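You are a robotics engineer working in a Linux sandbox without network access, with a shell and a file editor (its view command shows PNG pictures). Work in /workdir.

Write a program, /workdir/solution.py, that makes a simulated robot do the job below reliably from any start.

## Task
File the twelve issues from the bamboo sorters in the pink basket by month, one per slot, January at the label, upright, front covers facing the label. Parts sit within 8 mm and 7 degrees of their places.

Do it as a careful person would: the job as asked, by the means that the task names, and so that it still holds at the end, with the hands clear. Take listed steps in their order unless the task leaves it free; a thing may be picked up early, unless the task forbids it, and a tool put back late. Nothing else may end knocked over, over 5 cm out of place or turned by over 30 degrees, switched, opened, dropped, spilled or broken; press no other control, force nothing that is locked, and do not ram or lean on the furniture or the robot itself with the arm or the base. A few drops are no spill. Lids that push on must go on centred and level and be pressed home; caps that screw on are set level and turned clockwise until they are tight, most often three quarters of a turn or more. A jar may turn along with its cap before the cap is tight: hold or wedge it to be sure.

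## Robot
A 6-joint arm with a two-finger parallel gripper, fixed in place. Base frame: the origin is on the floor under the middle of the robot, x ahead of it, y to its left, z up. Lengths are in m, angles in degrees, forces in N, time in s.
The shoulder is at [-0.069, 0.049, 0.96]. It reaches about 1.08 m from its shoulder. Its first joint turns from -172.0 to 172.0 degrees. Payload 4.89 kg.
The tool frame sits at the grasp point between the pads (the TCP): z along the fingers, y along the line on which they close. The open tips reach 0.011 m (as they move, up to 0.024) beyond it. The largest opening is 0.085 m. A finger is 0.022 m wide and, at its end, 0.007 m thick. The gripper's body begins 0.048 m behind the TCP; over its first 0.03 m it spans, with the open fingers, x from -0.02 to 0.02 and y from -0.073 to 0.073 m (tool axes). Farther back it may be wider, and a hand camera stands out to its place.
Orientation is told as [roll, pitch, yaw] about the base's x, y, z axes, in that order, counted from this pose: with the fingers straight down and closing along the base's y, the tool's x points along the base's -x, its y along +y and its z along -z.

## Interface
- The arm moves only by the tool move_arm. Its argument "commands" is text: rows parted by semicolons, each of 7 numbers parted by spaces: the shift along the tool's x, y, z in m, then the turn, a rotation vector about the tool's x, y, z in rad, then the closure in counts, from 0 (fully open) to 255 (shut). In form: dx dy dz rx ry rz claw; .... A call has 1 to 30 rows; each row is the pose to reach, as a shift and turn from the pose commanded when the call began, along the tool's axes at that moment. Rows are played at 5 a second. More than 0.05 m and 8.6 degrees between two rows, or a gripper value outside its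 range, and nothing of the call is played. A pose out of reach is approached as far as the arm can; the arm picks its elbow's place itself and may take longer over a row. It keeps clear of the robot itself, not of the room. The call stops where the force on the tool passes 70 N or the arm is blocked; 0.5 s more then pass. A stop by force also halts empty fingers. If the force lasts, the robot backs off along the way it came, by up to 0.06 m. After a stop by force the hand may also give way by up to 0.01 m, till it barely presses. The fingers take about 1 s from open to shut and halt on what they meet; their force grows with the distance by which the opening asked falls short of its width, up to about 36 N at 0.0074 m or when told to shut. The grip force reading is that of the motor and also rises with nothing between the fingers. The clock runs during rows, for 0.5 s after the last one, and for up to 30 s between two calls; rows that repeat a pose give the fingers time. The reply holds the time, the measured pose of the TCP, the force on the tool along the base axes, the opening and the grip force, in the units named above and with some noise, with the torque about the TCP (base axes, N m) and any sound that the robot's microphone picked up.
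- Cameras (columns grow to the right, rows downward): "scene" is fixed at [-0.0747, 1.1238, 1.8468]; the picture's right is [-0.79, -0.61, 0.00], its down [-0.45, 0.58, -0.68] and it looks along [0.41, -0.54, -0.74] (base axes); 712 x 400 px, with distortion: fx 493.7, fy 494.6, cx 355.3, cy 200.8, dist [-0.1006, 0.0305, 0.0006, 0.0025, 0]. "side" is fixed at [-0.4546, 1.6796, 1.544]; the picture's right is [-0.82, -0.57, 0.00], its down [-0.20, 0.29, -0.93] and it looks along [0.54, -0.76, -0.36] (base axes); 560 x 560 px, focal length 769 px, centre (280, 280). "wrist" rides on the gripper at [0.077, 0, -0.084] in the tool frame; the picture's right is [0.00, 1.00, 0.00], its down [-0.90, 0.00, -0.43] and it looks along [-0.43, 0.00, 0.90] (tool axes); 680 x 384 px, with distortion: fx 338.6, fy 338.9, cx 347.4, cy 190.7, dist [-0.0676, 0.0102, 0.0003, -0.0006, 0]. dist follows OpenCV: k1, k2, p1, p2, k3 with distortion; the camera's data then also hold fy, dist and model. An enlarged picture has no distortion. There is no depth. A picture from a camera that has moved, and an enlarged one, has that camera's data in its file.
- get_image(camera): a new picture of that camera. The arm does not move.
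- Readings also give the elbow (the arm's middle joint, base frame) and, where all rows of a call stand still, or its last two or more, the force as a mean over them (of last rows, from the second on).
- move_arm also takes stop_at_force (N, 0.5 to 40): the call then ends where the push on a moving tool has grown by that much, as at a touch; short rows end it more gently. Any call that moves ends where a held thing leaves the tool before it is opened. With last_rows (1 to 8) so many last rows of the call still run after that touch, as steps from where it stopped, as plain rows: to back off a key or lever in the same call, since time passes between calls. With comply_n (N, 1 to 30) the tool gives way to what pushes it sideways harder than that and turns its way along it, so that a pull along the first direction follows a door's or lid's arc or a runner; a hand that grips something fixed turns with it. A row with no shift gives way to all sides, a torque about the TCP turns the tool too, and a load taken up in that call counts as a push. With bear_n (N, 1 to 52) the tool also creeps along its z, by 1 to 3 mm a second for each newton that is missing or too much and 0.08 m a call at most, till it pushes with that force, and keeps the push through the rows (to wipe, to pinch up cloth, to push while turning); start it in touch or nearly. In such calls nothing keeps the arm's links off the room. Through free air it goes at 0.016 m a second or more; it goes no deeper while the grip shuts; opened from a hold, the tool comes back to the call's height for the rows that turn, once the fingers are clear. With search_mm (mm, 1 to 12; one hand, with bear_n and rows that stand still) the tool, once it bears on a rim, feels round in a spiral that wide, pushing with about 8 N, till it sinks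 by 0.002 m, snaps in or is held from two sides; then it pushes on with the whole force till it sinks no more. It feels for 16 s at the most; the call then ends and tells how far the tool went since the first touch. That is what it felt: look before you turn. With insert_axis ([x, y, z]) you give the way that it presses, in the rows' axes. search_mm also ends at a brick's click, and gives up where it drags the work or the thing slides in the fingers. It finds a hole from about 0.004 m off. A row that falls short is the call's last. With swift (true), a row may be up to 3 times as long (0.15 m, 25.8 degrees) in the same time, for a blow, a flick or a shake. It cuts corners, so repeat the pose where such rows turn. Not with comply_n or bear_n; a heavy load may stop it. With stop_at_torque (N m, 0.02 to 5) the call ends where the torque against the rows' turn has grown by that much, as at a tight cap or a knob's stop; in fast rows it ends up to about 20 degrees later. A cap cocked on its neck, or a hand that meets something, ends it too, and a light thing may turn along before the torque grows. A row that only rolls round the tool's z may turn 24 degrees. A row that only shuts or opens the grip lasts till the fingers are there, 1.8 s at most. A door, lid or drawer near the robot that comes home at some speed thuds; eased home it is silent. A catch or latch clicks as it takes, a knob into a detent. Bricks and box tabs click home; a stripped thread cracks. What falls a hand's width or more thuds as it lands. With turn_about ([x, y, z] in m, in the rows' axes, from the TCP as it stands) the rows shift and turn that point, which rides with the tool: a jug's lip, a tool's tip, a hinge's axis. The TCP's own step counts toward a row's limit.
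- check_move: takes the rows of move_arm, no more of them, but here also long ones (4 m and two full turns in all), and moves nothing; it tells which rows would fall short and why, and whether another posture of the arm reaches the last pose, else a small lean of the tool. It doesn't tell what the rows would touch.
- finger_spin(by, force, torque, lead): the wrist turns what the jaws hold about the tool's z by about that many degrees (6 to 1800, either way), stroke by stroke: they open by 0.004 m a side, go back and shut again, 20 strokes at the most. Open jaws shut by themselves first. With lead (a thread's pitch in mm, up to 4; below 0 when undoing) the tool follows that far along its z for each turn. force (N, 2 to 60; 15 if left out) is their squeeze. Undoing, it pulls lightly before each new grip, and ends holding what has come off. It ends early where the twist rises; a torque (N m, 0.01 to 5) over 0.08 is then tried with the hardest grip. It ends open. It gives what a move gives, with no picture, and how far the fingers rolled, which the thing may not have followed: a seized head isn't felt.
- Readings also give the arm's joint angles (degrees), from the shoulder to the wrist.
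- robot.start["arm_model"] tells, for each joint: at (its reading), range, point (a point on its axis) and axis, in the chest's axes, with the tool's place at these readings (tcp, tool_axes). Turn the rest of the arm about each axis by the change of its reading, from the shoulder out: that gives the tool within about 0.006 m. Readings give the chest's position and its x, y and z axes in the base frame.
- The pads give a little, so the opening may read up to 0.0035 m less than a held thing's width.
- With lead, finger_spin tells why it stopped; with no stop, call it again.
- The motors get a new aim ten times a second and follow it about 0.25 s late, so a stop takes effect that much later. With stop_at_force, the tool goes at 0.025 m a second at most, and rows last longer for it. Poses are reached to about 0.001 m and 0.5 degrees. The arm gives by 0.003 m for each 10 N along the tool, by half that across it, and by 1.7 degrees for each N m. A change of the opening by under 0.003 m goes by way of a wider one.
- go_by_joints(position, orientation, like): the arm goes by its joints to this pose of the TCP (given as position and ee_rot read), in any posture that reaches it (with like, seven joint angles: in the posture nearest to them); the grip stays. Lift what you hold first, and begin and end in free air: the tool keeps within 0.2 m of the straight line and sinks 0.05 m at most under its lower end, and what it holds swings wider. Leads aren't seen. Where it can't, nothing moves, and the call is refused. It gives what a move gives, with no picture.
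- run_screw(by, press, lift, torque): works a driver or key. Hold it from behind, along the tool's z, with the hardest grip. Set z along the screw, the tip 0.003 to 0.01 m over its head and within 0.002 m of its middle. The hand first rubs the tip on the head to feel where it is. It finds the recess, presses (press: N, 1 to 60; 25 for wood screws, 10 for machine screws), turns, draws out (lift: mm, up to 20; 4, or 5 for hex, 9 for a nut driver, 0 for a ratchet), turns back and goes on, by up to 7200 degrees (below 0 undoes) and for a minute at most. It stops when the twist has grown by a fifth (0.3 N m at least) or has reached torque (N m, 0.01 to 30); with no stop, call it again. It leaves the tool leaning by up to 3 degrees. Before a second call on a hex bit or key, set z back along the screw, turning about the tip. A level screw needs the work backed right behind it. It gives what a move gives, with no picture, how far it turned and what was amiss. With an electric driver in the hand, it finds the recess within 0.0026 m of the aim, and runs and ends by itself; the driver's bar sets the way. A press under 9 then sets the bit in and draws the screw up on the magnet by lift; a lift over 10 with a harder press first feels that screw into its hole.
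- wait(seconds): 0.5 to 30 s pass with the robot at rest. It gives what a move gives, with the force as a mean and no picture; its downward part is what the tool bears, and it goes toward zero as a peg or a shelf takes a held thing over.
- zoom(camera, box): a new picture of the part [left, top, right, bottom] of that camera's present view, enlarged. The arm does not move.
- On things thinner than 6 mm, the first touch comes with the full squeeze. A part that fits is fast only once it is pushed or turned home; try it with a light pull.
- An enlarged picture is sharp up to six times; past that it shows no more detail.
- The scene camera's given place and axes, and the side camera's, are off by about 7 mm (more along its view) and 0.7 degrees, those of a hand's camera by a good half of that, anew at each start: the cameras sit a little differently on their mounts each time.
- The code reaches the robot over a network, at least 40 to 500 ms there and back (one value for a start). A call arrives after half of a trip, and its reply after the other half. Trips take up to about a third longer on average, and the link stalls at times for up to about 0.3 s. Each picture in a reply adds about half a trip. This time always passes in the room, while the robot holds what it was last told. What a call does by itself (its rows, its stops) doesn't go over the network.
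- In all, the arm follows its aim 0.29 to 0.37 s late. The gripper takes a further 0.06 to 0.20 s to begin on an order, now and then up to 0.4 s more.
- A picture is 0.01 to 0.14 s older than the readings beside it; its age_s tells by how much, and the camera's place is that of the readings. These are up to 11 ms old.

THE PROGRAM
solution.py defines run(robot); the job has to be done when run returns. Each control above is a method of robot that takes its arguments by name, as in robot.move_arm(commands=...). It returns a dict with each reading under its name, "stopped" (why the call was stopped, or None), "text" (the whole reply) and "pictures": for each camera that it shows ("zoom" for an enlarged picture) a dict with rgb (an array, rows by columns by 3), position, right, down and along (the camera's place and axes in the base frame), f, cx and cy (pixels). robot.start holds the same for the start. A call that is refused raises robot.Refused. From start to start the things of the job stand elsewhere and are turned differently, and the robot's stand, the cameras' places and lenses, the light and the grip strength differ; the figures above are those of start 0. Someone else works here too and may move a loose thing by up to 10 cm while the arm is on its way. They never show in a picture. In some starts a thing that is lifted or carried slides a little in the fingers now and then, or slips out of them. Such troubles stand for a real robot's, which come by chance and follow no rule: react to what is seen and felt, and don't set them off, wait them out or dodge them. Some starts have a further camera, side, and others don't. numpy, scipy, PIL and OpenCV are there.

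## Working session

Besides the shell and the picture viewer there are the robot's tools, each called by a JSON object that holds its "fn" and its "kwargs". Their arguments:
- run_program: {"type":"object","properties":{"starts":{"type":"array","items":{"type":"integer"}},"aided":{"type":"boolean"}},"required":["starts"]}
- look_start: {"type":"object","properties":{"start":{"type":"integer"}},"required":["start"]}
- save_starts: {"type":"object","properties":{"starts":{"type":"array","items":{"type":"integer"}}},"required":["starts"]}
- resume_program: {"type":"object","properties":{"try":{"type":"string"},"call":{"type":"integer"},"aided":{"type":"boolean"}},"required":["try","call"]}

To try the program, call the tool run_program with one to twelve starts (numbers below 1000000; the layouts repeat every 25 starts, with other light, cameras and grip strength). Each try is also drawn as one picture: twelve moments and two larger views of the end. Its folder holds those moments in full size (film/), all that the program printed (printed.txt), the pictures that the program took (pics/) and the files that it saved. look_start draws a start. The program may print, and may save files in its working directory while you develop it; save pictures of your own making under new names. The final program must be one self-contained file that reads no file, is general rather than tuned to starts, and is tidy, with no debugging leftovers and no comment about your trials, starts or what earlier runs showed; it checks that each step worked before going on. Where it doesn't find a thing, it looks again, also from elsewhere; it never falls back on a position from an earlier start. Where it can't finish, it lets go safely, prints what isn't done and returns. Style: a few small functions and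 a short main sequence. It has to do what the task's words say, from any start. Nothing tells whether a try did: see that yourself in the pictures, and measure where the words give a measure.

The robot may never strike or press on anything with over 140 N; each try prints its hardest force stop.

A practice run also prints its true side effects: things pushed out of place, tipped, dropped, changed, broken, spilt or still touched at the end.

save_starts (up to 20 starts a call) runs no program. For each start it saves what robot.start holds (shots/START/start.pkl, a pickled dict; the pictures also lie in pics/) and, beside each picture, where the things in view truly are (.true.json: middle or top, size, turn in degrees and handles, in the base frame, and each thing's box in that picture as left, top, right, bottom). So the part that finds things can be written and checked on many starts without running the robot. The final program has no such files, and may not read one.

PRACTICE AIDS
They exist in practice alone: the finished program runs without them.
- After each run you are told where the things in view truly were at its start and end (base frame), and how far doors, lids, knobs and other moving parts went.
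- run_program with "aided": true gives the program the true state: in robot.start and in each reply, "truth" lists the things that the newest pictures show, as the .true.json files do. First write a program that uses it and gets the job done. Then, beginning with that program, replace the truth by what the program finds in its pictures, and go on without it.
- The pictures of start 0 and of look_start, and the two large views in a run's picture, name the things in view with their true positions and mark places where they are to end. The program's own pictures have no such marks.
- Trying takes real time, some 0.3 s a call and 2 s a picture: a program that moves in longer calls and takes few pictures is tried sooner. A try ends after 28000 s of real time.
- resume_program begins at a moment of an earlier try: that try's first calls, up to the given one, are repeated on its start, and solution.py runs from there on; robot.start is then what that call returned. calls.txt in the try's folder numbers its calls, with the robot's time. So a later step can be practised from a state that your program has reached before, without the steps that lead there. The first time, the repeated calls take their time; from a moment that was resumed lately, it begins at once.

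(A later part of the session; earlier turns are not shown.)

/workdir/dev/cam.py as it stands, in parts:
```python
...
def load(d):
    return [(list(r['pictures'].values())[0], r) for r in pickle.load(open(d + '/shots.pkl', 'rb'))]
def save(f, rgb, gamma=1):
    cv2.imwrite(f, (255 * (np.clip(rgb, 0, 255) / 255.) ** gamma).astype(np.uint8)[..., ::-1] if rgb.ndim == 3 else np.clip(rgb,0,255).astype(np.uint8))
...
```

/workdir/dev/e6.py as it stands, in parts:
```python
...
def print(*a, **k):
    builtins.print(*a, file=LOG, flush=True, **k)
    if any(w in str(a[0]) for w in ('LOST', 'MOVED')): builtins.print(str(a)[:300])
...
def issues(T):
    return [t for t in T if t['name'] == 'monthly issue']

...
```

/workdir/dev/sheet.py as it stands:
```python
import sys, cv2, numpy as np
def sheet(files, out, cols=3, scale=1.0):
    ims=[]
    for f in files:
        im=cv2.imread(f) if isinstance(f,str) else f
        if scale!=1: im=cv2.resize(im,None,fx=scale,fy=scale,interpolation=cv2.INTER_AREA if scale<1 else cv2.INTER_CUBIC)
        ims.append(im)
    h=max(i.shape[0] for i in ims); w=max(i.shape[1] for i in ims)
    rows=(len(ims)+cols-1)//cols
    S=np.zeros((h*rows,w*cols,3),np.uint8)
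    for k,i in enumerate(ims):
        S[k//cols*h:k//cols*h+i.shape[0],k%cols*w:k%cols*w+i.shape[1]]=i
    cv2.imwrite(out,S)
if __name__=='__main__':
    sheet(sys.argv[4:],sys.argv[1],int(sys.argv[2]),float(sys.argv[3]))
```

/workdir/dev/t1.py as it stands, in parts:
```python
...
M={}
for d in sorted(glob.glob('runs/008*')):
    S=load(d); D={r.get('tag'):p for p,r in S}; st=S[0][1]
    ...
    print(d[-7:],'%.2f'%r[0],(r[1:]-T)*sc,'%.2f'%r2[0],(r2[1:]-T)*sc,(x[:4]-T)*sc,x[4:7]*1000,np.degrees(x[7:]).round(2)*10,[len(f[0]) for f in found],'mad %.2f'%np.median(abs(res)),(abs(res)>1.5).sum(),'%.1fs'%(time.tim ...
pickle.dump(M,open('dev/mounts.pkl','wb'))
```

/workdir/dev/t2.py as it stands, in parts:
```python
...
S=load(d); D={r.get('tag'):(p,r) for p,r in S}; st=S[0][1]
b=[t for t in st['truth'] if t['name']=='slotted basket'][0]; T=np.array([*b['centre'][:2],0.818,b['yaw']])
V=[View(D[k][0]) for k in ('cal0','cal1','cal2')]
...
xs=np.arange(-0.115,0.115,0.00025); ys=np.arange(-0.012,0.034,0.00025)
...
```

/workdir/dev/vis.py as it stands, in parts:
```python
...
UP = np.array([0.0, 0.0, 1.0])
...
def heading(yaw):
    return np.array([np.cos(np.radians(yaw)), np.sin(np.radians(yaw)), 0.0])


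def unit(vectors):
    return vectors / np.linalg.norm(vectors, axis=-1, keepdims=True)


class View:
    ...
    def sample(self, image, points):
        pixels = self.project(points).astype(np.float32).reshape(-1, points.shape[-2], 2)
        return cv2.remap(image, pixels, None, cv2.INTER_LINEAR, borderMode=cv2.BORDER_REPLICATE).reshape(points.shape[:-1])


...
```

View /workdir/view/a.png

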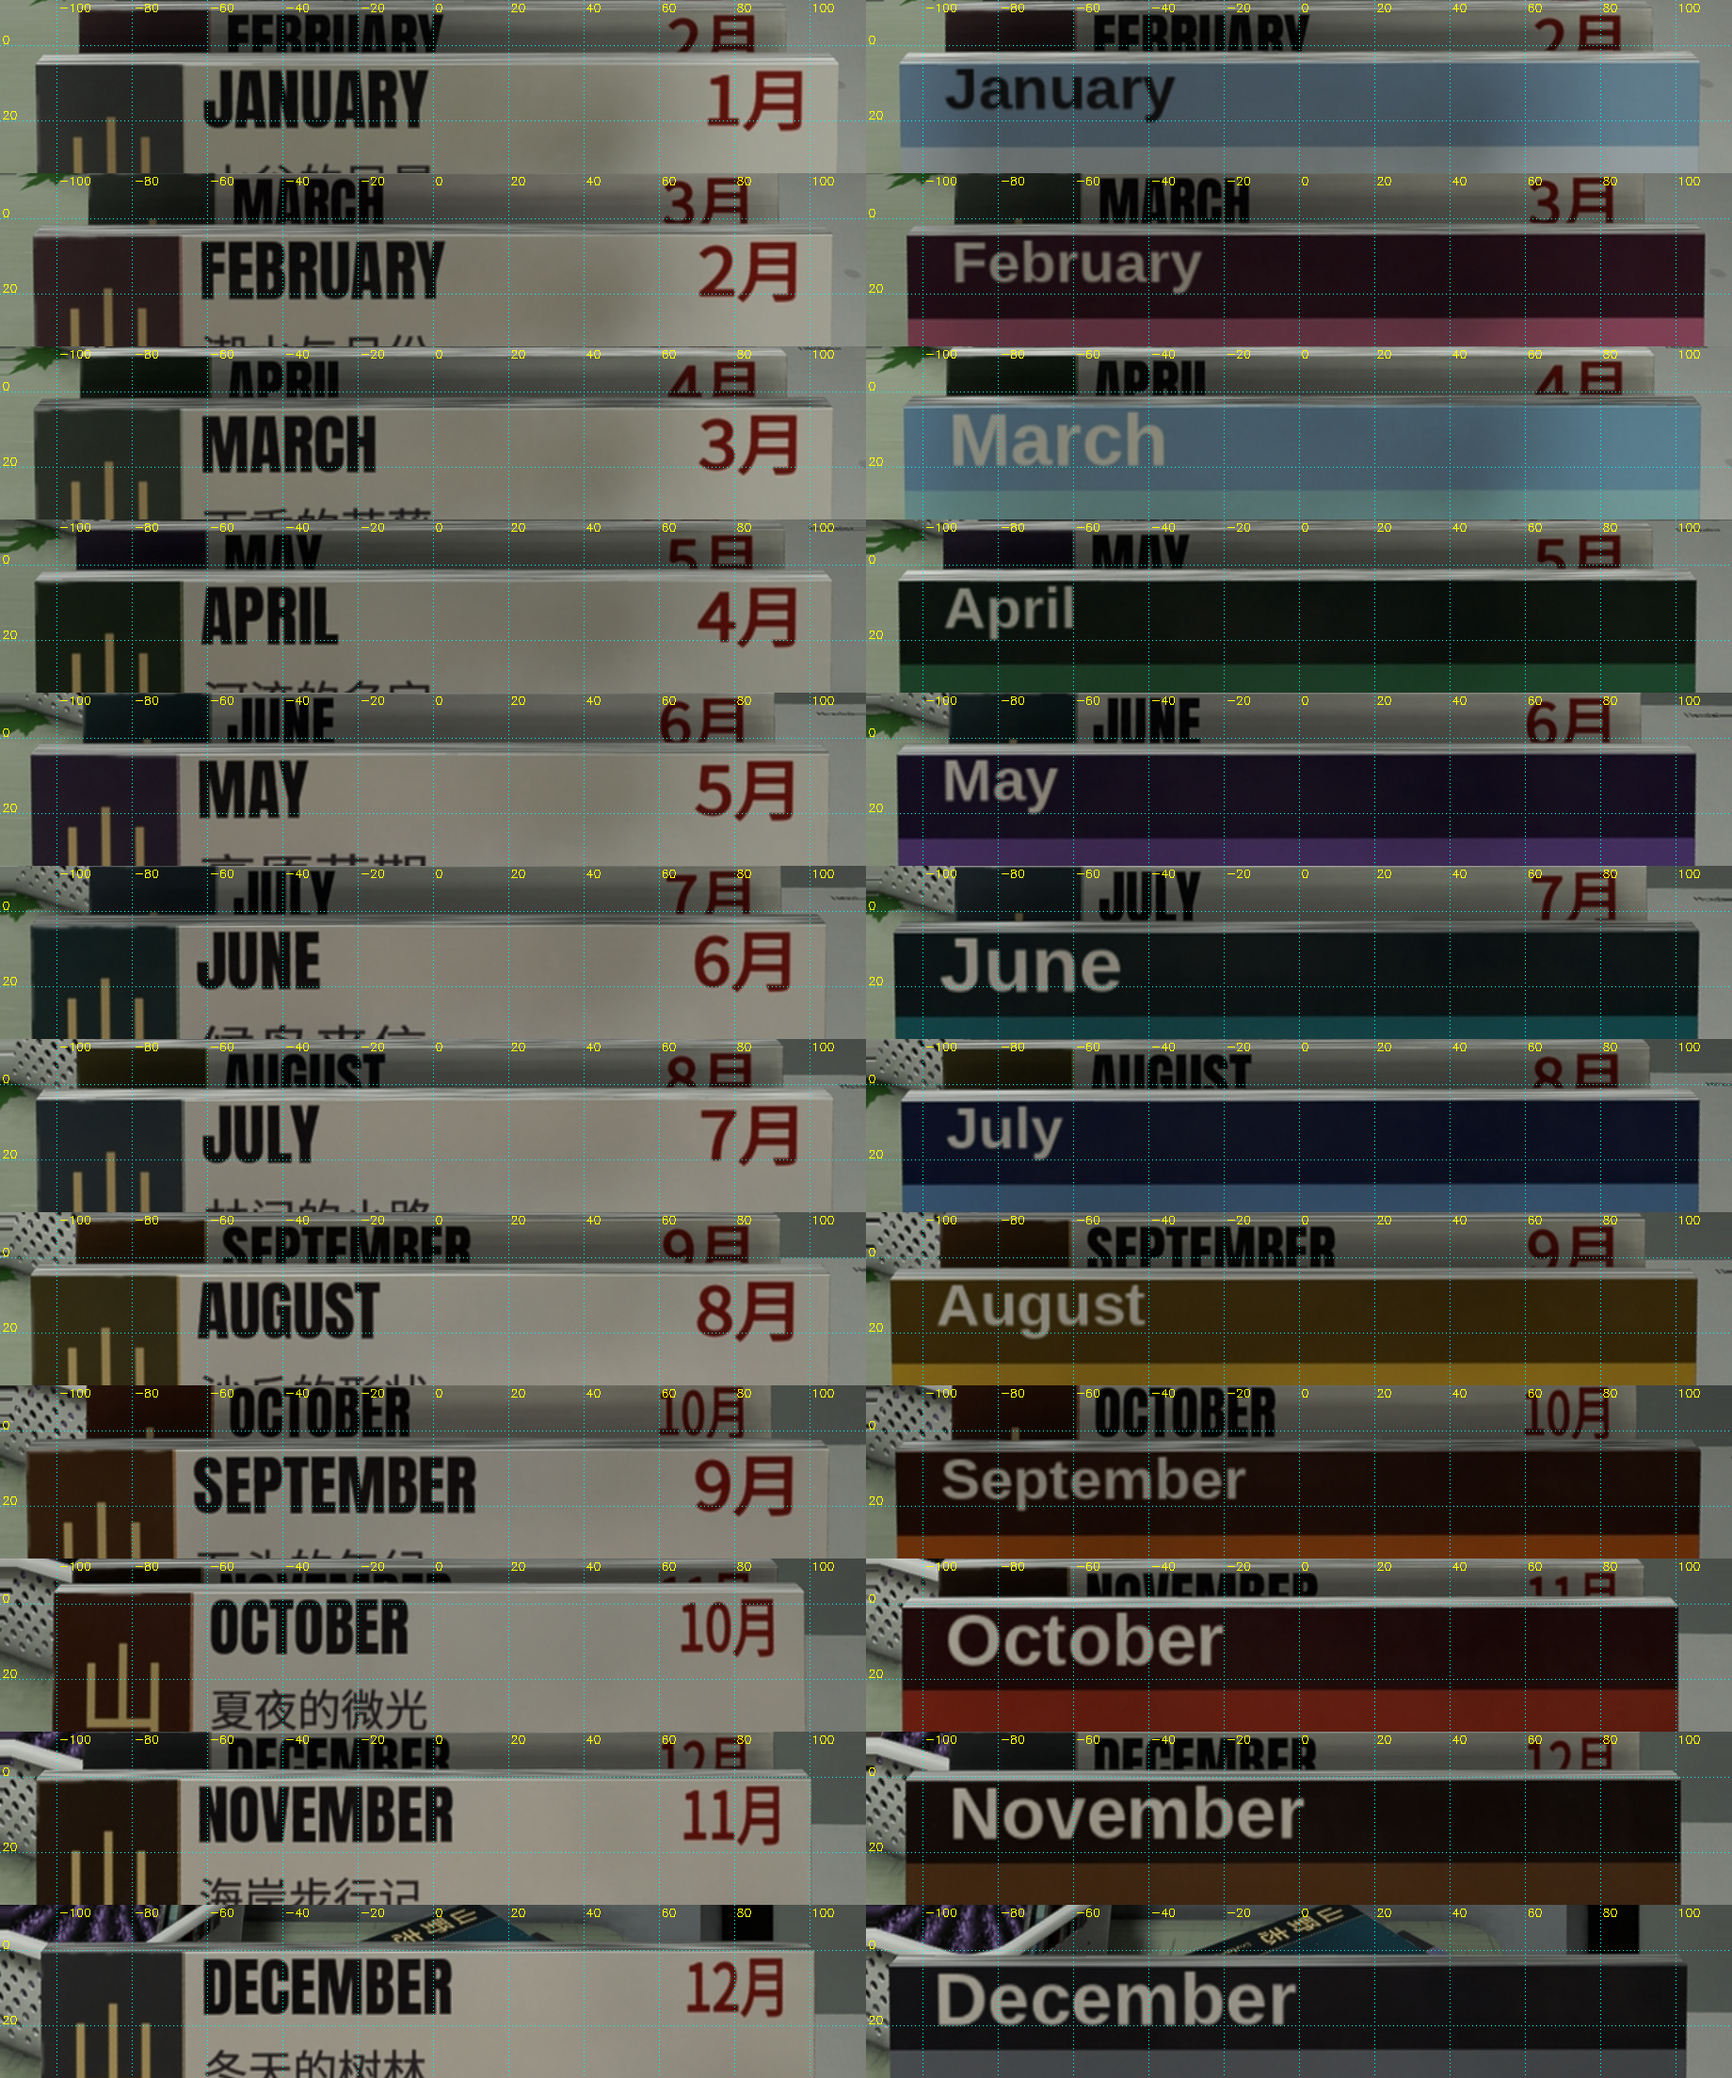

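```bash
cd /workdir; cat >> dev/t2.py <<'E'
T=[];shown=[]
for side in ('front','back'):
  for m in range(1,13):
    im=cv2.GaussianBlur(out[side,m],(0,0),1.0); g=im.sum(2)
    cols=(xs>-0.098)&(xs<-0.072) if side=='front' else (xs>0.02)&(xs<0.09)
    def bottom_of_top(cols):
        prof=np.log(g[:,cols].mean(1)+20); d=-np.gradient(prof); d[(ys<-0.0045)|(ys>0.0065)]=0
        return ys[np.argmax(d)]
    top=bottom_of_top(cols)
    rows=(ys>top+0.004)&(ys<top+0.014)
    gx=np.linalg.norm(np.gradient(im[rows].mean(0),axis=0),axis=1)
    L=xs[np.argmax(gx*((xs>-0.110)&(xs<-0.1005)))]; R=xs[np.argmax(gx*((xs>0.097)&(xs<0.109)))]
    band=np.nan
    if side=='back':
        d=np.linalg.norm(np.gradient(im[:,cols].mean(1),axis=0),axis=1); d[(ys<0.018)|(ys>0.031)]=0; band=ys[np.argmax(d)]
        k=(R-L)/0.205; top2=band-0.0218*k
    else:
        t=g[:,(xs>-0.055)&(xs<-0.04)].mean(1); d=np.gradient(t); d[(ys<0.011)|(ys>0.024)]=0; band=ys[np.argmax(d)]
    k=(R-L)/0.205
    print(side,m,np.array([L,R,R-L,top,(band-top)/k])*1000)
    T.append((side,m,L,R,top,band))
pickle.dump((out,T,xs,ys),open('dev/faces.pkl','wb'))
E
python3 dev/t2.py runs/009_start7
```

```text
[ 1.2 -1.3  3.8 -0.3] [-0.6 -2.7 -3.3 -0.8  6.5  1.2]
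front 1 [-105.5   97.8  203.3    5.3   16.6]
front 2 [-106.2  105.8  212.     5.    15.7]
front 3 [-106.    97.   203.     4.8   16.9]
front 4 [-105.8  105.5  211.3    4.5   16. ]
front 5 [-106.8  104.8  211.5    4.8   16. ]
front 6 [-106.8  104.   210.8    4.3   15.8]
front 7 [-105.5   97.   202.5    4.3   16.7]
front 8 [-106.8  105.   211.8    5.    15.7]
front 9 [-108.   104.5  212.5    5.5   15.9]
front 10 [-101.    98.5  199.5   -2.7   16.2]
front 11 [-105.5  100.3  205.8    1.    15.9]
front 12 [-104.2  101.   205.3    0.5   16.5]
back 1 [-106.2  106.3  212.5    4.8   21.2]
back 2 [-104.2  107.8  212.     4.3   21.5]
back 3 [-105.   106.5  211.5    4.3   21.1]
back 4 [-106.2  105.3  211.5    4.3   21.3]
back 5 [-106.8  105.3  212.     4.5   21.3]
back 6 [-107.5  106.   213.5    5.8   21.1]
back 7 [-105.8  106.3  212.     4.5   21.3]
back 8 [-108.5  105.5  214.     5.8   21.3]
back 9 [-107.2  106.5  213.8    5.5   21.3]
back 10 [-105.5  100.5  206.     1.    21.6]
back 11 [-104.5  101.3  205.8    1.    21.7]
back 12 [-109.   103.   212.     4.3   21.3]
```

```bash
cd /workdir; cat > dev/mk.py <<'E'
import pickle,numpy as np,cv2,zlib,base64,sys
sys.path.insert(0,'dev')
from sheet import sheet
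out,T,xs,ys=pickle.load(open('dev/faces.pkl','rb'))
W=[];ims=[]
for side,m,L,R,top,band in T:
    im=cv2.GaussianBlur(out[side,m],(0,0),0.7)
    if side=='front':
        rows=(ys>top+0.018)&(ys<top+0.022)
        gx=np.linalg.norm(np.gradient(im[rows].mean(0),axis=0),axis=1); R=xs[np.argmax(gx*((xs>0.097)&(xs<0.109)))]
    k=(R-L)/0.205
    top=(top+band-k*(0.0159 if side=='front' else 0.0213))/2
    X=L+k*(np.arange(205*4)+0.5)*0.00025; Y=top+k*(np.arange(20*4)+0.5)*0.00025
    g=im[...,1]+im[...,2]*(side=='front')+im[...,0]*(side=='back')
    f=cv2.remap(g,*[a.astype(np.float32) for a in np.meshgrid((X-xs[0])/0.00025,(Y-ys[0])/0.00025)],cv2.INTER_LINEAR)
    if side=='front':
        bg=np.median(f[70:78],0); bg[:170]=bg[170:200].mean(); r=f/cv2.blur(bg[None],(21,1))
        b=(r>0.58).astype(np.float32); b[:,:150]=0; b[:5]=b[74:75]; b[:,-8:]=1; b[:5,165:]=1
    else:
        bg=np.median(f[72:78],0); d=f-cv2.blur(bg[None],(21,1)); d[:4]=0; d[:,420:]=0; d[:,:20]=0
        s=-1 if m==1 else 1
        b=(s*d>0.5*np.percentile(s*d[12:44,44:170],92)).astype(np.float32)
        if s<0: b=1-b
    W.append(b)
    ims.append(np.vstack([np.clip(f*1.2,0,255),cv2.resize((cv2.resize(b,(205,20),interpolation=cv2.INTER_AREA)>0.5)*255.,(820,80),interpolation=0)]).astype(np.uint8)[...,None].repeat(3,2))
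    print(side,m,round((R-L)*1000,1),end='; ')
W=np.array(W); np.save('dev/words4.npy',W)
sheet([ims[k//2+12*(k%2)] for k in range(24)],'view/a.png',2,0.8)
for h in (20,10):
    B=np.array([cv2.resize(b,(205,h),interpolation=cv2.INTER_AREA)>0.5 for b in W])
    print(h,len(base64.b85encode(zlib.compress(np.packbits(B).tobytes(),9))),len(base64.b85encode(zlib.compress(np.packbits(B.transpose(0,2,1),axis=2).tobytes(),9))),len(base64.b85encode(zlib.compress(np.packbits(B[:,(h//20):(h//20)+h*16//20].transpose(0,2,1),axis=2).tobytes(),9))))
E
python3 dev/mk.py
```

```text
front 1 212.8; front 2 212.0; front 3 211.8; front 4 211.3; front 5 211.5; front 6 210.8; front 7 211.3; front 8 211.5; front 9 212.5; front 10 199.5; front 11 205.5; front 12 205.3; back 1 212.5; back 2 212.0; back 3 211.5; back 4 211.5; back 5 212.0; back 6 213.5; back 7 212.0; back 8 214.0; back 9 213.8; back 10 206.0; back 11 205.8; back 12 212.0; 20 3930 2407 2118
10 2007 1568 1298
```

View /workdir/view/a.png

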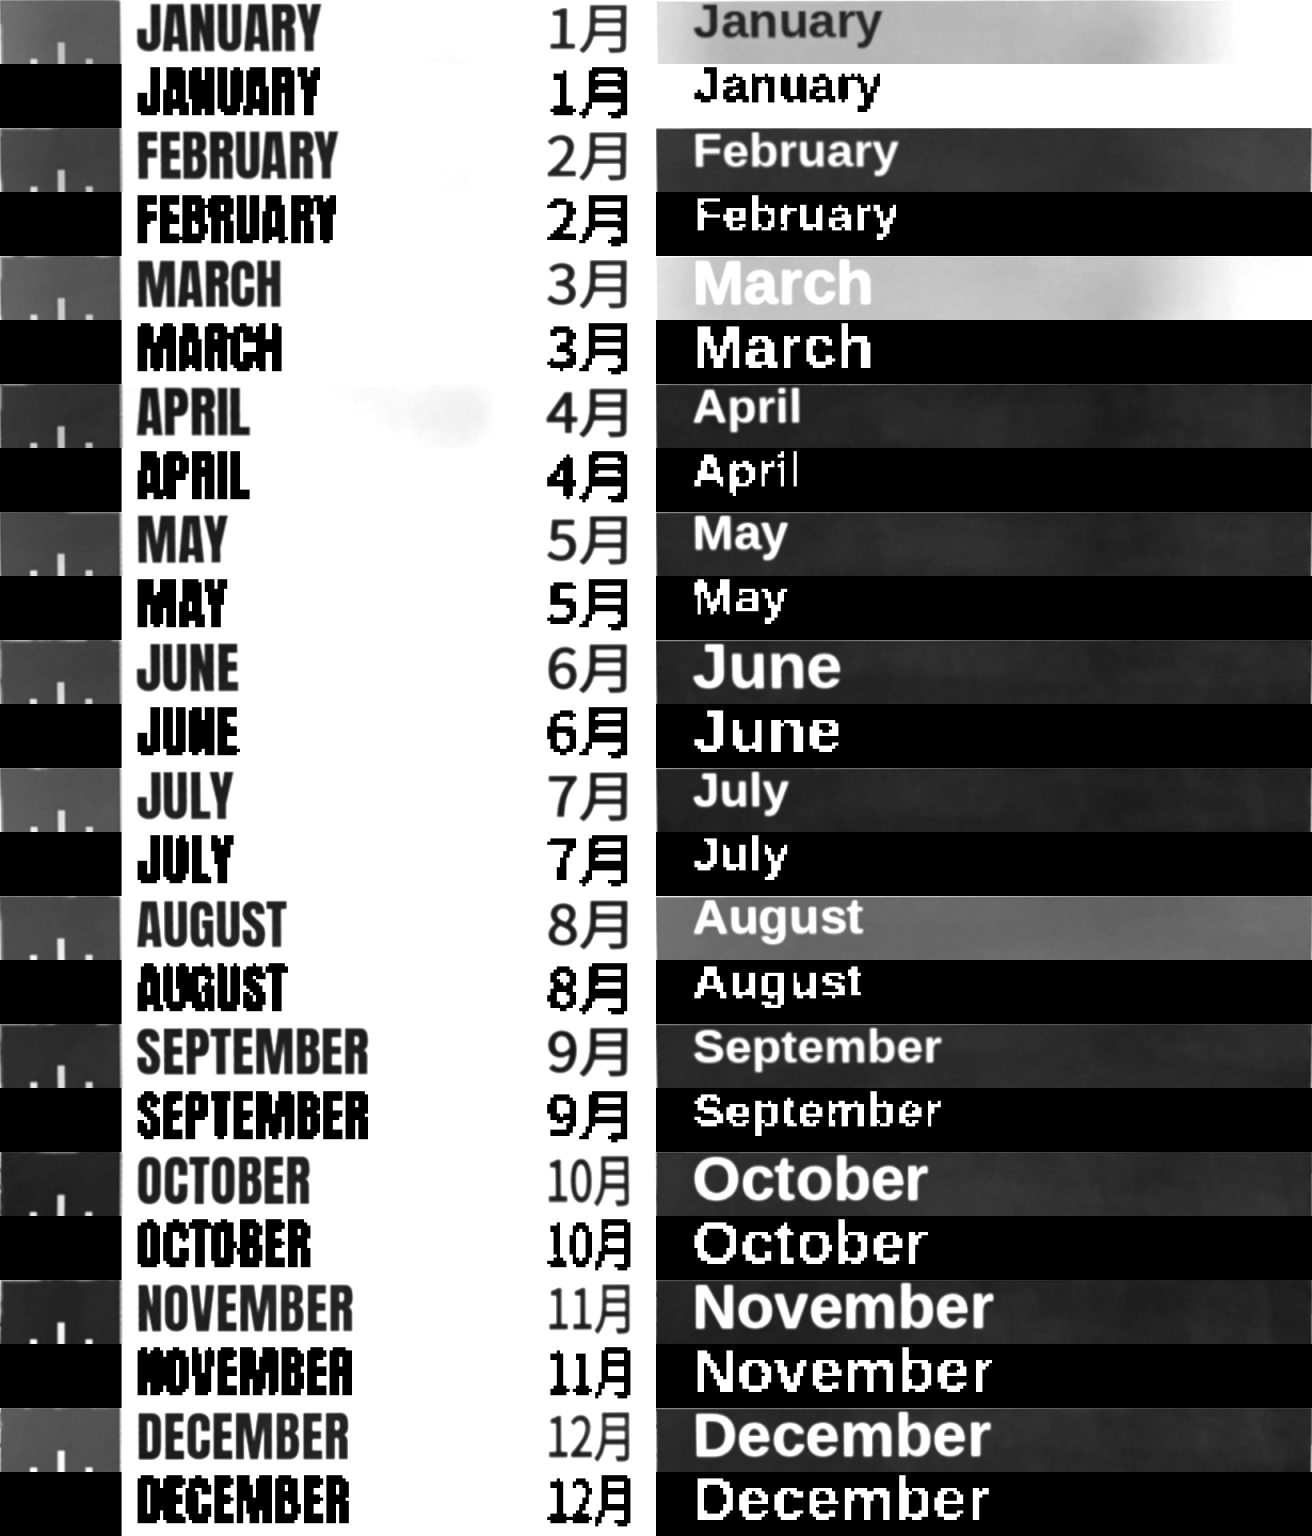

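```bash
cd /workdir; sed -i 's/b=(r>0.58)/b=(r>0.53)/' dev/mk.py; cat >> dev/mk.py <<'E'
B=np.array([cv2.resize(b,(410,20),interpolation=cv2.INTER_AREA)>0.5 for b in W])[:,1:17]
blob=base64.b85encode(zlib.compress(np.packbits(B.transpose(0,2,1)).tobytes(),9)).decode()
print(len(blob)); open('dev/blob.txt','w').write(blob)
E
python3 dev/mk.py | tail -1
cat > dev/rd.py <<'E'
import base64, zlib
from collections import namedtuple
from scipy.ndimage import gaussian_filter1d, uniform_filter1d
from scipy.signal import find_peaks
from vis import *
PRINT = open('/workdir/dev/blob.txt').read()
THICK = 0.005
Issue = namedtuple('Issue', 'score month front top yaw')
P = dict(hp=4, eps=0.02, blur=0.6, thr=0.3, off=12, pad=1, npk=3)

def strokes(bands):
    return bands - gaussian_filter1d(bands, P['hp'], axis=-1)

def load_words():
    bits = np.unpackbits(np.frombuffer(zlib.decompress(base64.b85decode(PRINT)), np.uint8))
    bands = bits.reshape(24, 205, 2, 16).mean(2).transpose(0, 2, 1)
    bands = gaussian_filter1d(gaussian_filter1d(np.pad(bands, ((0, 0), (1, 1), (0, 0)), 'edge'), 1.0, axis=1), P['blur'], axis=2)
    words = strokes(bands)[:, :, 6:-6]
    return words / np.sqrt((words ** 2).sum((1, 2), keepdims=True))

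def edge_yaws(view, aim, yaw):
    yaws = yaw + np.arange(-32, 32, 0.5)
    along, across = np.arange(-0.11, 0.11, 0.003)[None, :, None], np.arange(-0.08, 0.08, 0.001)[:, None, None]
    sharpness = np.array([np.var(np.diff(view.sample(view.grey, aim + along * heading(y) + across * heading(y + 90)).mean(1))) for y in yaws])
    peaks = find_peaks(sharpness, distance=8)[0]
    return yaws[peaks[np.argsort(-sharpness[peaks])[:P['npk']]]]

def match_words(view, aim, yaw, WORDS):
    along, normal = heading(yaw), heading(yaw + 90)
    drop = view.eye[2] - aim[2]
    depths = np.arange(0.25 * drop, 1.2 * drop, 0.001) + (view.eye - aim) @ normal
    sides, rows = np.arange(-256, 256) * 0.001, (np.arange(WORDS.shape[1]) + 0.5) * 0.001
    bands = strokes(view.sample(view.grey, aim + depths[:, None, None, None] * normal - rows[:, None, None] * UP + sides[:, None] * along))
    width = WORDS.shape[2]
    overlap = np.fft.irfft(np.einsum('drf,wrf->wdf', np.fft.rfft(bands), np.fft.rfft(WORDS, 512).conj(), optimize=True))[..., :513 - width]
    energy = uniform_filter1d((bands ** 2).mean(1), width)[:, width // 2:-(width // 2)]
    scores = overlap / np.sqrt((energy + P['eps'] ** 2) * WORDS[0].size)
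    for word, score in enumerate(scores):
        depth, side = np.unravel_index(np.argmax(score), score.shape)
        top = aim + (depths[depth] + THICK / 2) * normal + sides[side + width // 2] * along
        yield Issue(score.max(), word % 12 + 1, word < 12, top, yaw)

def read_issues(view, aim, yaw, WORDS):
    found = {}
    for issue in sorted((i for y in edge_yaws(view, aim, yaw) for i in match_words(view, aim, y, WORDS)), key=lambda i: -i.score):
        taken = any(abs((issue.top - other.top) @ heading(other.yaw + 90)) < 0.008 and np.linalg.norm(issue.top - other.top) < 0.15 for other in found.values())
        if issue.score > P['thr'] and issue.month not in found and not taken:
            found[issue.month] = issue
    return found
E
cat > dev/t3.py <<'E'
import sys,glob,time,pickle; sys.path.insert(0,'dev')
from cam import load
from rd import *
np.set_printoptions(precision=1,suppress=True,linewidth=200)
M=pickle.load(open('dev/mounts.pkl','rb'))
months=[7,2,11,4,9,5,10,1,6,12,3,8]
WORDS=load_words()
for d in sorted(glob.glob('runs/008*'))[int(sys.argv[1]):int(sys.argv[2])]:
    S=load(d); D={r.get('tag'):p for p,r in S}; st=S[0][1]
    T=[t for t in st['truth'] if t['name']=='monthly issue']; b=[t for t in st['truth'] if t['name']=='slotted basket'][0]
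    for tag in sys.argv[3].split(','):
        view=View(D[tag],M[d][4:]); t0=time.time()
        back=0.24 if 'wide' in tag else 0.125
        aim=view.eye+back*heading(b['yaw']+90); aim[2]=1.007
        F=read_issues(view,aim,b['yaw'],WORDS)
        s=''
        for m,i in F.items():
            t=T[months.index(m)]; y=t['yaw']%180-180; e=(i.top-t['centre'])*1000
            e=np.array([e@heading(y+90),e@heading(y),i.yaw-y])
            ok=abs(e[0])<10 and abs(e[1])<10 and i.front==(t['yaw']<45)
            s+=' %d%s %.2f'%(m,'f' if i.front else 'b',i.score)+('(%.0f,%.0f,%.1f)'%tuple(e) if ok else ' WRONG')
        print(d[-7:],tag,'%.1fs'%(time.time()-t0),s)
E
python3 dev/t3.py 0 4 "wide0,wide1,read1,read4,read7,read10,read10 zoom"
```

```text
3298
start10 wide0 3.8s  11b 0.72(-5,-0,0.0) 7f 0.70(-4,-1,0.0) 2f 0.68(-4,-0,0.0) 4b 0.66(-7,0,0.0) 9f 0.63(-5,-1,0.0) 5f 0.61(-5,-1,0.0) 6f 0.49 WRONG 3f 0.41 WRONG 12f 0.39 WRONG 10b 0.35 WRONG
start10 wide1 2.4s  6b 0.77(2,0,0.5) 10f 0.71(3,-1,0.5) 1f 0.69(3,-1,0.5) 12f 0.69(2,-1,0.5) 3f 0.68(2,-1,0.5) 8f 0.67(1,-1,0.5) 5f 0.46 WRONG 4f 0.43 WRONG 9f 0.40 WRONG 7b 0.39 WRONG
start10 read1 1.3s  4b 0.81(-5,-0,0.5) 11b 0.72(-5,0,0.5) 7f 0.66(-3,-0,0.5) 2f 0.65(-4,-0,0.5) 9f 0.49(-7,-1,0.5) 6b 0.42 WRONG 5b 0.38 WRONG 3f 0.35 WRONG 1b 0.33 WRONG 8b 0.31 WRONG 10b 0.30 WRONG
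start10 read4 1.6s  4b 0.80(-3,0,0.5) 12b 0.66 WRONG 5f 0.63(-3,-1,0.5) 9f 0.58(-4,-1,0.5) 7b 0.39 WRONG 8f 0.36 WRONG 3f 0.36 WRONG 10f 0.33 WRONG
start10 read7 1.3s  6b 0.82(1,0,0.5) 10f 0.59(3,-1,0.5) 1f 0.59(2,-1,0.5) 12f 0.56(1,-1,0.5) 3f 0.51 WRONG 7b 0.44 WRONG 4b 0.43 WRONG 5b 0.38 WRONG 8f 0.34 WRONG
start10 read10 1.6s  6b 0.85(3,0,0.5) 12f 0.59(3,-1,0.5) 8f 0.59(-3,-1,-5.5) 3f 0.58(3,-1,0.5) 5b 0.43 WRONG 4f 0.37 WRONG 7f 0.35 WRONG 2b 0.31 WRONG 10f 0.30 WRONG
start10 read10 zoom 1.7s  6b 0.87(3,0,0.5) 3f 0.55(3,-1,0.5) 12f 0.55(3,-1,0.5) 8f 0.53(2,-1,0.5) 5f 0.45 WRONG 4f 0.43 WRONG 7f 0.34 WRONG
start11 wide0 4.3s  11b 0.61(-7,0,-0.5) 7f 0.61(-5,-0,-0.5) 2f 0.59(-7,-0,-0.5) 5f 0.55(-6,-1,-0.5) 9f 0.54(-6,0,-0.5) 4f 0.51 WRONG 3f 0.45 WRONG 6f 0.35 WRONG 10b 0.32 WRONG 1f 0.32 WRONG
start11 wide1 2.3s  6b 0.66(-0,2,-0.5) 1f 0.63(1,-0,-0.5) 12f 0.60(-1,0,-0.5) 3f 0.56(-0,0,-0.5) 10f 0.56(2,-0,-0.5) 8f 0.53(1,-0,-0.5) 5f 0.47 WRONG 7f 0.36 WRONG 2b 0.32 WRONG 4b 0.30 WRONG
start11 read1 1.3s  4b 0.76(-8,2,-0.5) 11b 0.66(-6,0,-0.5) 2f 0.55(-5,-1,-0.5) 7f 0.54(-4,-1,-0.5) 9f 0.49(-7,0,-0.5) 6f 0.40 WRONG 5f 0.39 WRONG 3f 0.37 WRONG 8f 0.36 WRONG 10b 0.35 WRONG 12f 0.31 WRONG
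start11 read4 1.4s  4b 0.73(-6,2,-0.5) 11b 0.63(-5,1,-0.5) 5f 0.58 WRONG 9f 0.50(-6,0,-0.5) 3f 0.40 WRONG 8f 0.38 WRONG 6b 0.36 WRONG 10f 0.30 WRONG
start11 read7 1.3s  6b 0.74(0,1,-0.5) 10f 0.56(1,0,-0.5) 12f 0.55(-2,-1,-0.5) 1f 0.54(1,-1,-0.5) 3f 0.47 WRONG 7b 0.44 WRONG 4f 0.43 WRONG 5b 0.39 WRONG
start11 read10 1.7s  6b 0.69(1,1,-0.5) 8f 0.52(2,-1,-0.5) 3f 0.52(0,-0,-0.5) 12f 0.50(1,-1,-0.5) 5b 0.39 WRONG 4f 0.37 WRONG
start11 read10 zoom 1.3s  6b 0.73(2,0,-0.5) 8f 0.51(-9,0,-9.0) 3f 0.50(-0,-0,-0.5) 12f 0.46(2,-1,-0.5) 7b 0.44 WRONG 4f 0.44 WRONG 1f 0.37 WRONG 5f 0.37 WRONG 11f 0.36 WRONG
start25 wide0 3.7s  11b 0.61(-9,3,-0.5) 4b 0.57 WRONG 5f 0.54 WRONG 2f 0.53(-6,2,-0.5) 7f 0.53(-6,2,-0.5) 9f 0.48(-9,2,-0.5) 12f 0.43 WRONG 3f 0.39 WRONG 10b 0.37 WRONG 1f 0.37 WRONG 8f 0.36 WRONG
start25 wide1 3.1s  6b 0.71(-0,4,0.0) 1f 0.51(2,2,0.0) 4f 0.50 WRONG 12f 0.48(-1,4,0.0) 10f 0.47(2,3,0.0) 3f 0.46(-2,3,0.0) 8f 0.43(-0,1,0.0) 5b 0.41 WRONG 7f 0.34 WRONG 2f 0.33 WRONG
start25 read1 1.4s  4b 0.74(-9,4,-0.5) 12b 0.57 WRONG 7f 0.48(-6,3,-0.5) 2f 0.45(-2,1,-0.5) 9f 0.42 WRONG 5b 0.37 WRONG 6f 0.35 WRONG 11f 0.34 WRONG 1b 0.34 WRONG 10f 0.32 WRONG
start25 read4 1.3s  4b 0.71(-6,4,-0.5) 5f 0.62 WRONG 12b 0.58 WRONG 9f 0.43 WRONG 6b 0.39 WRONG 7b 0.34 WRONG 3f 0.33 WRONG 10f 0.31 WRONG
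start25 read7 1.4s  6b 0.76(-1,3,0.0) 10f 0.51(2,2,0.0) 3f 0.50 WRONG 12f 0.49 WRONG 4b 0.43 WRONG 7b 0.41 WRONG 5b 0.38 WRONG 9f 0.35 WRONG 2b 0.32 WRONG 1f 0.32 WRONG
start25 read10 1.3s  6b 0.69(3,3,0.0) 4f 0.45 WRONG 8f 0.45(-2,3,0.0) 3f 0.43(-1,3,0.0) 12f 0.41(2,3,0.0) 5f 0.38 WRONG 7b 0.38 WRONG 1f 0.34 WRONG
start25 read10 zoom 1.3s  6b 0.70(3,3,0.0) 8f 0.51 WRONG 3f 0.47(-7,2,-9.0) 12f 0.41(5,2,0.0) 4f 0.41 WRONG 11f 0.35 WRONG 10f 0.35 WRONG 5f 0.34 WRONG 7f 0.33 WRONG
start26 wide0 2.8s  11b 0.63(-7,1,-0.5) 4b 0.60(-10,2,-0.5) 5f 0.54 WRONG 7f 0.53(-5,-0,-0.5) 9f 0.52(-9,-0,-0.5) 2f 0.52(-6,-1,-0.5) 8f 0.41 WRONG 6f 0.37 WRONG 3b 0.34 WRONG 10f 0.32 WRONG 1b 0.32 WRONG 12b 0.31 WRONG
start26 wide1 2.4s  6b 0.78(-2,1,0.0) 3f 0.57(-2,0,5.0) 8f 0.57(-2,1,5.0) 12f 0.55(-0,0,5.0) 10f 0.54(2,-0,5.0) 5f 0.53 WRONG 1f 0.52(-1,-1,0.0) 4f 0.42 WRONG 7f 0.38 WRONG 2b 0.34 WRONG
start26 read1 1.5s  4b 0.68 WRONG 12b 0.50 WRONG 9f 0.48 WRONG 7f 0.45(-6,2,-0.5) 2f 0.44 WRONG 6f 0.39 WRONG 8b 0.39 WRONG 11f 0.37 WRONG 5b 0.34 WRONG 3b 0.33 WRONG 10f 0.31 WRONG
start26 read4 1.3s  4b 0.66(-7,4,-0.5) 5f 0.57 WRONG 12b 0.47 WRONG 9f 0.39 WRONG 3f 0.33 WRONG 2f 0.32 WRONG 7b 0.32 WRONG
start26 read7 1.3s  6b 0.76(-1,2,0.0) 3f 0.55 WRONG 10f 0.53(-0,0,0.0) 12f 0.52(-10,0,-9.5) 1f 0.45 WRONG 4b 0.42 WRONG 5b 0.37 WRONG 7f 0.34 WRONG 11f 0.34 WRONG 2f 0.31 WRONG
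start26 read10 1.3s  6b 0.70(3,2,0.5) 3f 0.49 WRONG 8f 0.48(-10,1,-9.0) 4f 0.41 WRONG 12f 0.38(3,-0,0.5) 7f 0.34 WRONG
start26 read10 zoom 1.3s  6b 0.72(3,2,0.5) 3f 0.52(-6,1,-6.5) 8f 0.49(-5,1,-6.5) 12f 0.41(-4,1,-6.5) 5b 0.36 WRONG 10f 0.33 WRONG 7f 0.32 WRONG
```

```bash
cd /workdir; cat > dev/t4.py <<'E'
import sys,glob,time,pickle; sys.path.insert(0,'dev')
from cam import load
from rd import *
from sheet import sheet
M=pickle.load(open('dev/mounts.pkl','rb'))
months=[7,2,11,4,9,5,10,1,6,12,3,8]
WORDS=load_words(); ims=[]
for d in ('runs/008_start10','runs/008_start25','runs/008_start26'):
    S=load(d); D={r.get('tag'):p for p,r in S}; st=S[0][1]
    T=[t for t in st['truth'] if t['name']=='monthly issue']
    for tag,k in (('read1',1),('read1 zoom',1),('read4',4),('read4',3),('read10',10),('read10 zoom',10),('read7',7)):
        view=View(D[tag],M[d][4:]); t=T[k]; y=t['yaw']%180-180
        top=np.array([*t['centre'][:2],1.007])
        i=[i for i in match_words(view,top,y,WORDS) if i.month==months[k] and i.front==(t['yaw']<45)][0]
        xs=np.arange(-0.11,0.11,0.00033); ys=np.arange(-0.012,0.03,0.00033)
        g=view.sample(view.grey,i.top-0.0025*heading(y+90)+xs[:,None]*heading(y)-ys[:,None,None]*UP)
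        im=((g-g.min())/(g.max()-g.min())*255).astype(np.uint8)[...,None].repeat(3,2)
        im[36,::3]=(0,0,255); im[36+54,::3]=(0,0,255)
        cv2.putText(im,'%s %.2f %.0f %.0f'%(tag,i.score,np.exp(g.min())-12,np.exp(g.max())-12),(400,20),0,0.5,(0,255,255)); ims.append(im)
sheet([ims[k//3+7*(k%3)] for k in range(21)],'view/a.png',3)
E
python3 dev/t4.py
```

```text
(no output)
```

View /workdir/view/a.png

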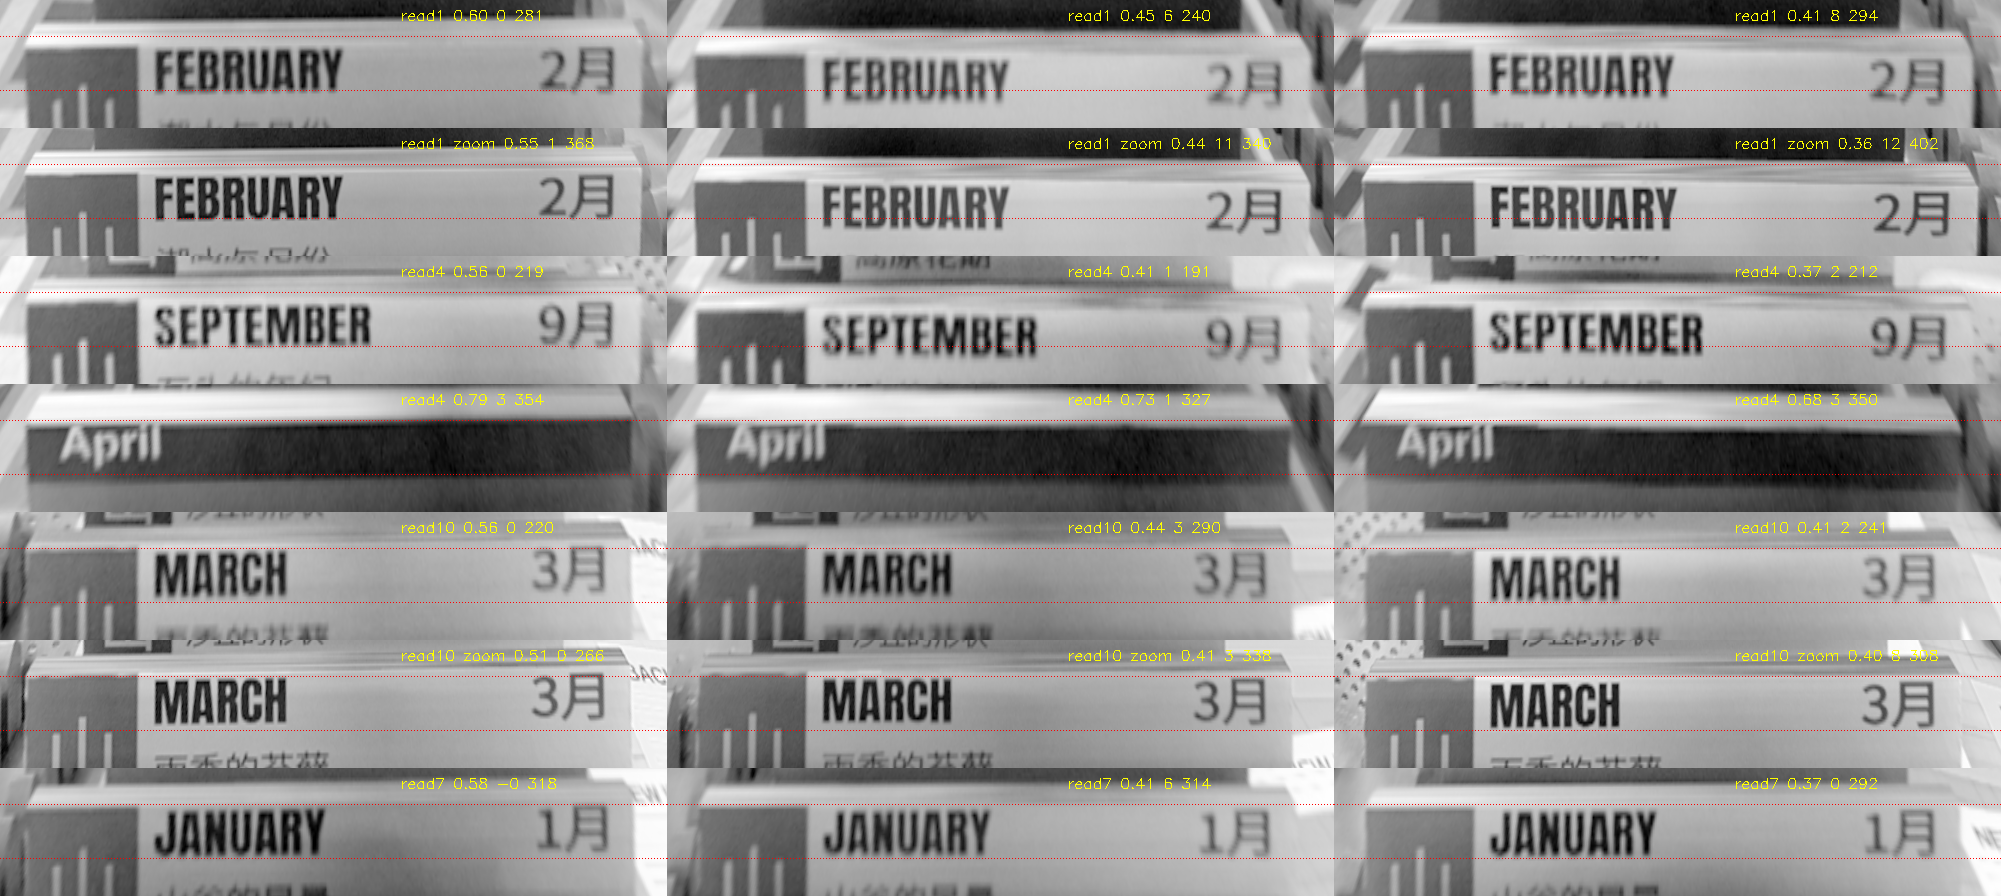

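```bash
cd /workdir; cat > dev/t5.py <<'E'
import sys,glob,time,pickle; sys.path.insert(0,'dev')
from cam import load
from rd import *
from scipy.optimize import minimize
np.set_printoptions(precision=1,suppress=True,linewidth=200)
M=pickle.load(open('dev/mounts.pkl','rb'))
months=[7,2,11,4,9,5,10,1,6,12,3,8]
WORDS=load_words()
sides=np.arange(-102,103)*0.001; rows=(np.arange(18)+0.5)*0.001
def ncc(view,top,yaw,word):
    b=strokes(view.sample(view.grey,top-0.0025*heading(yaw+90)-rows[:,None,None]*UP+sides[:,None]*heading(yaw)))[:,6:-6]
    return (b*WORDS[word]).sum()/np.sqrt((b*b).sum()+0.02**2*b.size)
OBS={}
for d in sorted(glob.glob('runs/008*')):
    S=load(d); D={r.get('tag'):p for p,r in S}; st=S[0][1]
    T=[t for t in st['truth'] if t['name']=='monthly issue']
    s='';OBS[d]=[]
    for tag,k in (('read1',1),('read4',4),('read7',7),('read10',10),('read10 zoom',10),('wide0',0),('wide1',6)):
        view=View(D[tag]); t=T[k]; y=t['yaw']%180-180
        top=np.array([*t['centre'][:2],1.007])
        i=max((i for dz in (-0.01,-0.005,0,0.005,0.01) for i in match_words(view,top+dz*UP,y,WORDS[months[k]-1:months[k]])),key=lambda i:i.score)
        ray=unit(i.top-view.eye)
        B=np.array([heading(y+90),heading(y),ray*3])*0.001
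        r=minimize(lambda x:-ncc(view,i.top+x[:3]@B,y+x[3],months[k]-1),np.zeros(4),method='Nelder-Mead',options=dict(initial_simplex=np.vstack([np.zeros(4),np.eye(4)*0.7]),xatol=0.02))
        p=i.top+r.x[:3]@B; e=(p-top)*1000
        s+=' %.2f(%4.1f %4.1f %4.1f)'%(-r.fun,e@heading(y+90),e@heading(y),e[2])
        OBS[d].append((tag,k,p,y+r.x[3]))
    print(d[-7:],s,M[d][4:]*1000)
pickle.dump(OBS,open('dev/obs.pkl','wb'))
E
python3 dev/t5.py
```

```text
start10  0.85( 0.2 -2.2 -4.6) 0.83( 0.5 -2.4 -5.0) 0.87( 6.4 -2.8 -4.9) 0.85( 6.7 -2.4 -4.9) 0.83( 6.8 -2.5 -4.6) 0.86( 0.1 -2.8 -5.4) 0.82( 5.9 -2.7 -4.3) [ 1.6  0.8  1.4 -3.5 -1.4  3.7]
start11  0.84(-9.1 -1.0 -3.0) 0.80(-8.3 -0.6 -3.3) 0.85(-2.5 -1.4 -3.0) 0.84(-2.1 -1.2 -2.9) 0.81(-1.9 -1.4 -2.8) 0.78(-7.9 -1.3 -3.1) 0.66(-1.6 -0.7 -1.7) [ 0.7 -2.7 -5.4  0.5 -2.6  9.3]
start25  0.85( 0.9 -0.0 -8.3) 0.82( 0.7 -0.2 -8.9) 0.87( 7.5 -0.0 -8.5) 0.84( 7.1  0.1 -8.4) 0.83( 7.2 -0.1 -8.3) 0.84(-0.8 -0.6 -9.3) 0.78( 5.7 -0.3 -8.2) [0.  2.4 1.  3.7 3.7 2.2]
start26  0.85(-13.6 -1.3  0.7) 0.83(-13.6 -1.1  0.4) 0.85(-6.9 -1.7  0.5) 0.84(-7.5 -0.8  0.6) 0.84(-7.3 -1.0  0.7) 0.84(-13.2 -2.1 -0.1) 0.82(-7.5 -2.7  0.8) [ -0.4  -2.6 -14.1   6.    2.7   4.5]
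start27  0.85(-3.7  0.0  0.8) 0.86(-3.0  0.7  0.6) 0.90( 3.0  0.5  0.8) 0.87( 3.1  0.7  0.9) 0.84( 3.3  0.6  1.1) 0.84(-2.5  0.5  0.5) 0.81( 3.5  0.1  1.7) [-0.8 -0.2 -2.5 -2.3  2.  -3.3]
start28  0.82(-6.4 -1.4  1.2) 0.83(-6.1 -1.3  1.2) 0.88(-0.1 -1.6  1.4) 0.84( 0.1 -1.4  1.3) 0.83( 0.3 -1.6  1.3) 0.85(-5.4 -1.9  1.3) 0.81( 0.8 -1.4  2.5) [ 1.5 -0.7 -3.6  0.2  1.8 -1. ]
start29  0.87(-3.5  0.2 -3.6) 0.86(-3.2 -0.9 -4.1) 0.89( 2.7 -0.1 -3.8) 0.85( 2.7 -0.5 -3.6) 0.83( 2.9 -0.6 -3.7) 0.84(-4.2 -0.4 -4.5) 0.86( 2.4 -0.4 -3.7) [0.1 1.1 0.3 5.8 1.1 3.9]
start30  0.81(-4.1 -6.1 -6.5) 0.81(-3.5 -6.5 -6.5) 0.85( 2.0 -6.1 -6.3) 0.84( 2.4 -5.9 -6.1) 0.82( 2.4 -6.0 -6.1) 0.81(-2.8 -5.6 -5.9) 0.76( 4.5 -5.9 -4.9) [ 6.  -2.2  0.4 -3.7 -1.1 -8.9]
start33  0.88(-1.0  2.1 -11.1) 0.87(-1.3  1.3 -11.4) 0.89( 6.0  1.2 -10.9) 0.87( 5.7  1.0 -11.1) 0.83( 5.8  0.7 -11.0) 0.86(-2.6  1.4 -12.5) 0.83( 4.4  0.6 -11.0) [-0.9  2.4  0.1 10.3  3.6 -1.5]
_start6  0.86(-5.2  1.7 -9.4) 0.84(-5.5  1.5 -9.5) 0.86( 0.7  1.8 -9.2) 0.84( 0.8  1.9 -9.3) 0.83( 1.1  1.7 -9.3) 0.83(-6.3  1.4 -9.8) 0.83(-0.3  2.8 -8.7) [ 0.7 -1.9 -0.6  2.  -8.  -4.9]
_start7  0.85(-8.4 -0.7  0.6) 0.84(-7.8 -0.6  0.4) 0.88(-1.6 -0.2  0.8) 0.85(-1.4 -0.4  1.0) 0.84(-1.3 -0.6  1.1) 0.86(-7.2 -0.8  0.8) 0.84(-1.5 -0.4  1.7) [-0.4 -2.1 -5.2 -1.   6.   1.5]
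_start9  0.80(-2.8  3.9 -6.7) 0.80(-2.4  4.1 -6.8) 0.83( 3.3  3.5 -6.8) 0.81( 3.3  3.7 -6.8) 0.81( 3.5  3.5 -6.8) 0.80(-3.9  2.8 -8.9) 0.73( 2.1  3.1 -6.6) [-5.3  0.1  1.2 11.6  8.6  0.5]
```

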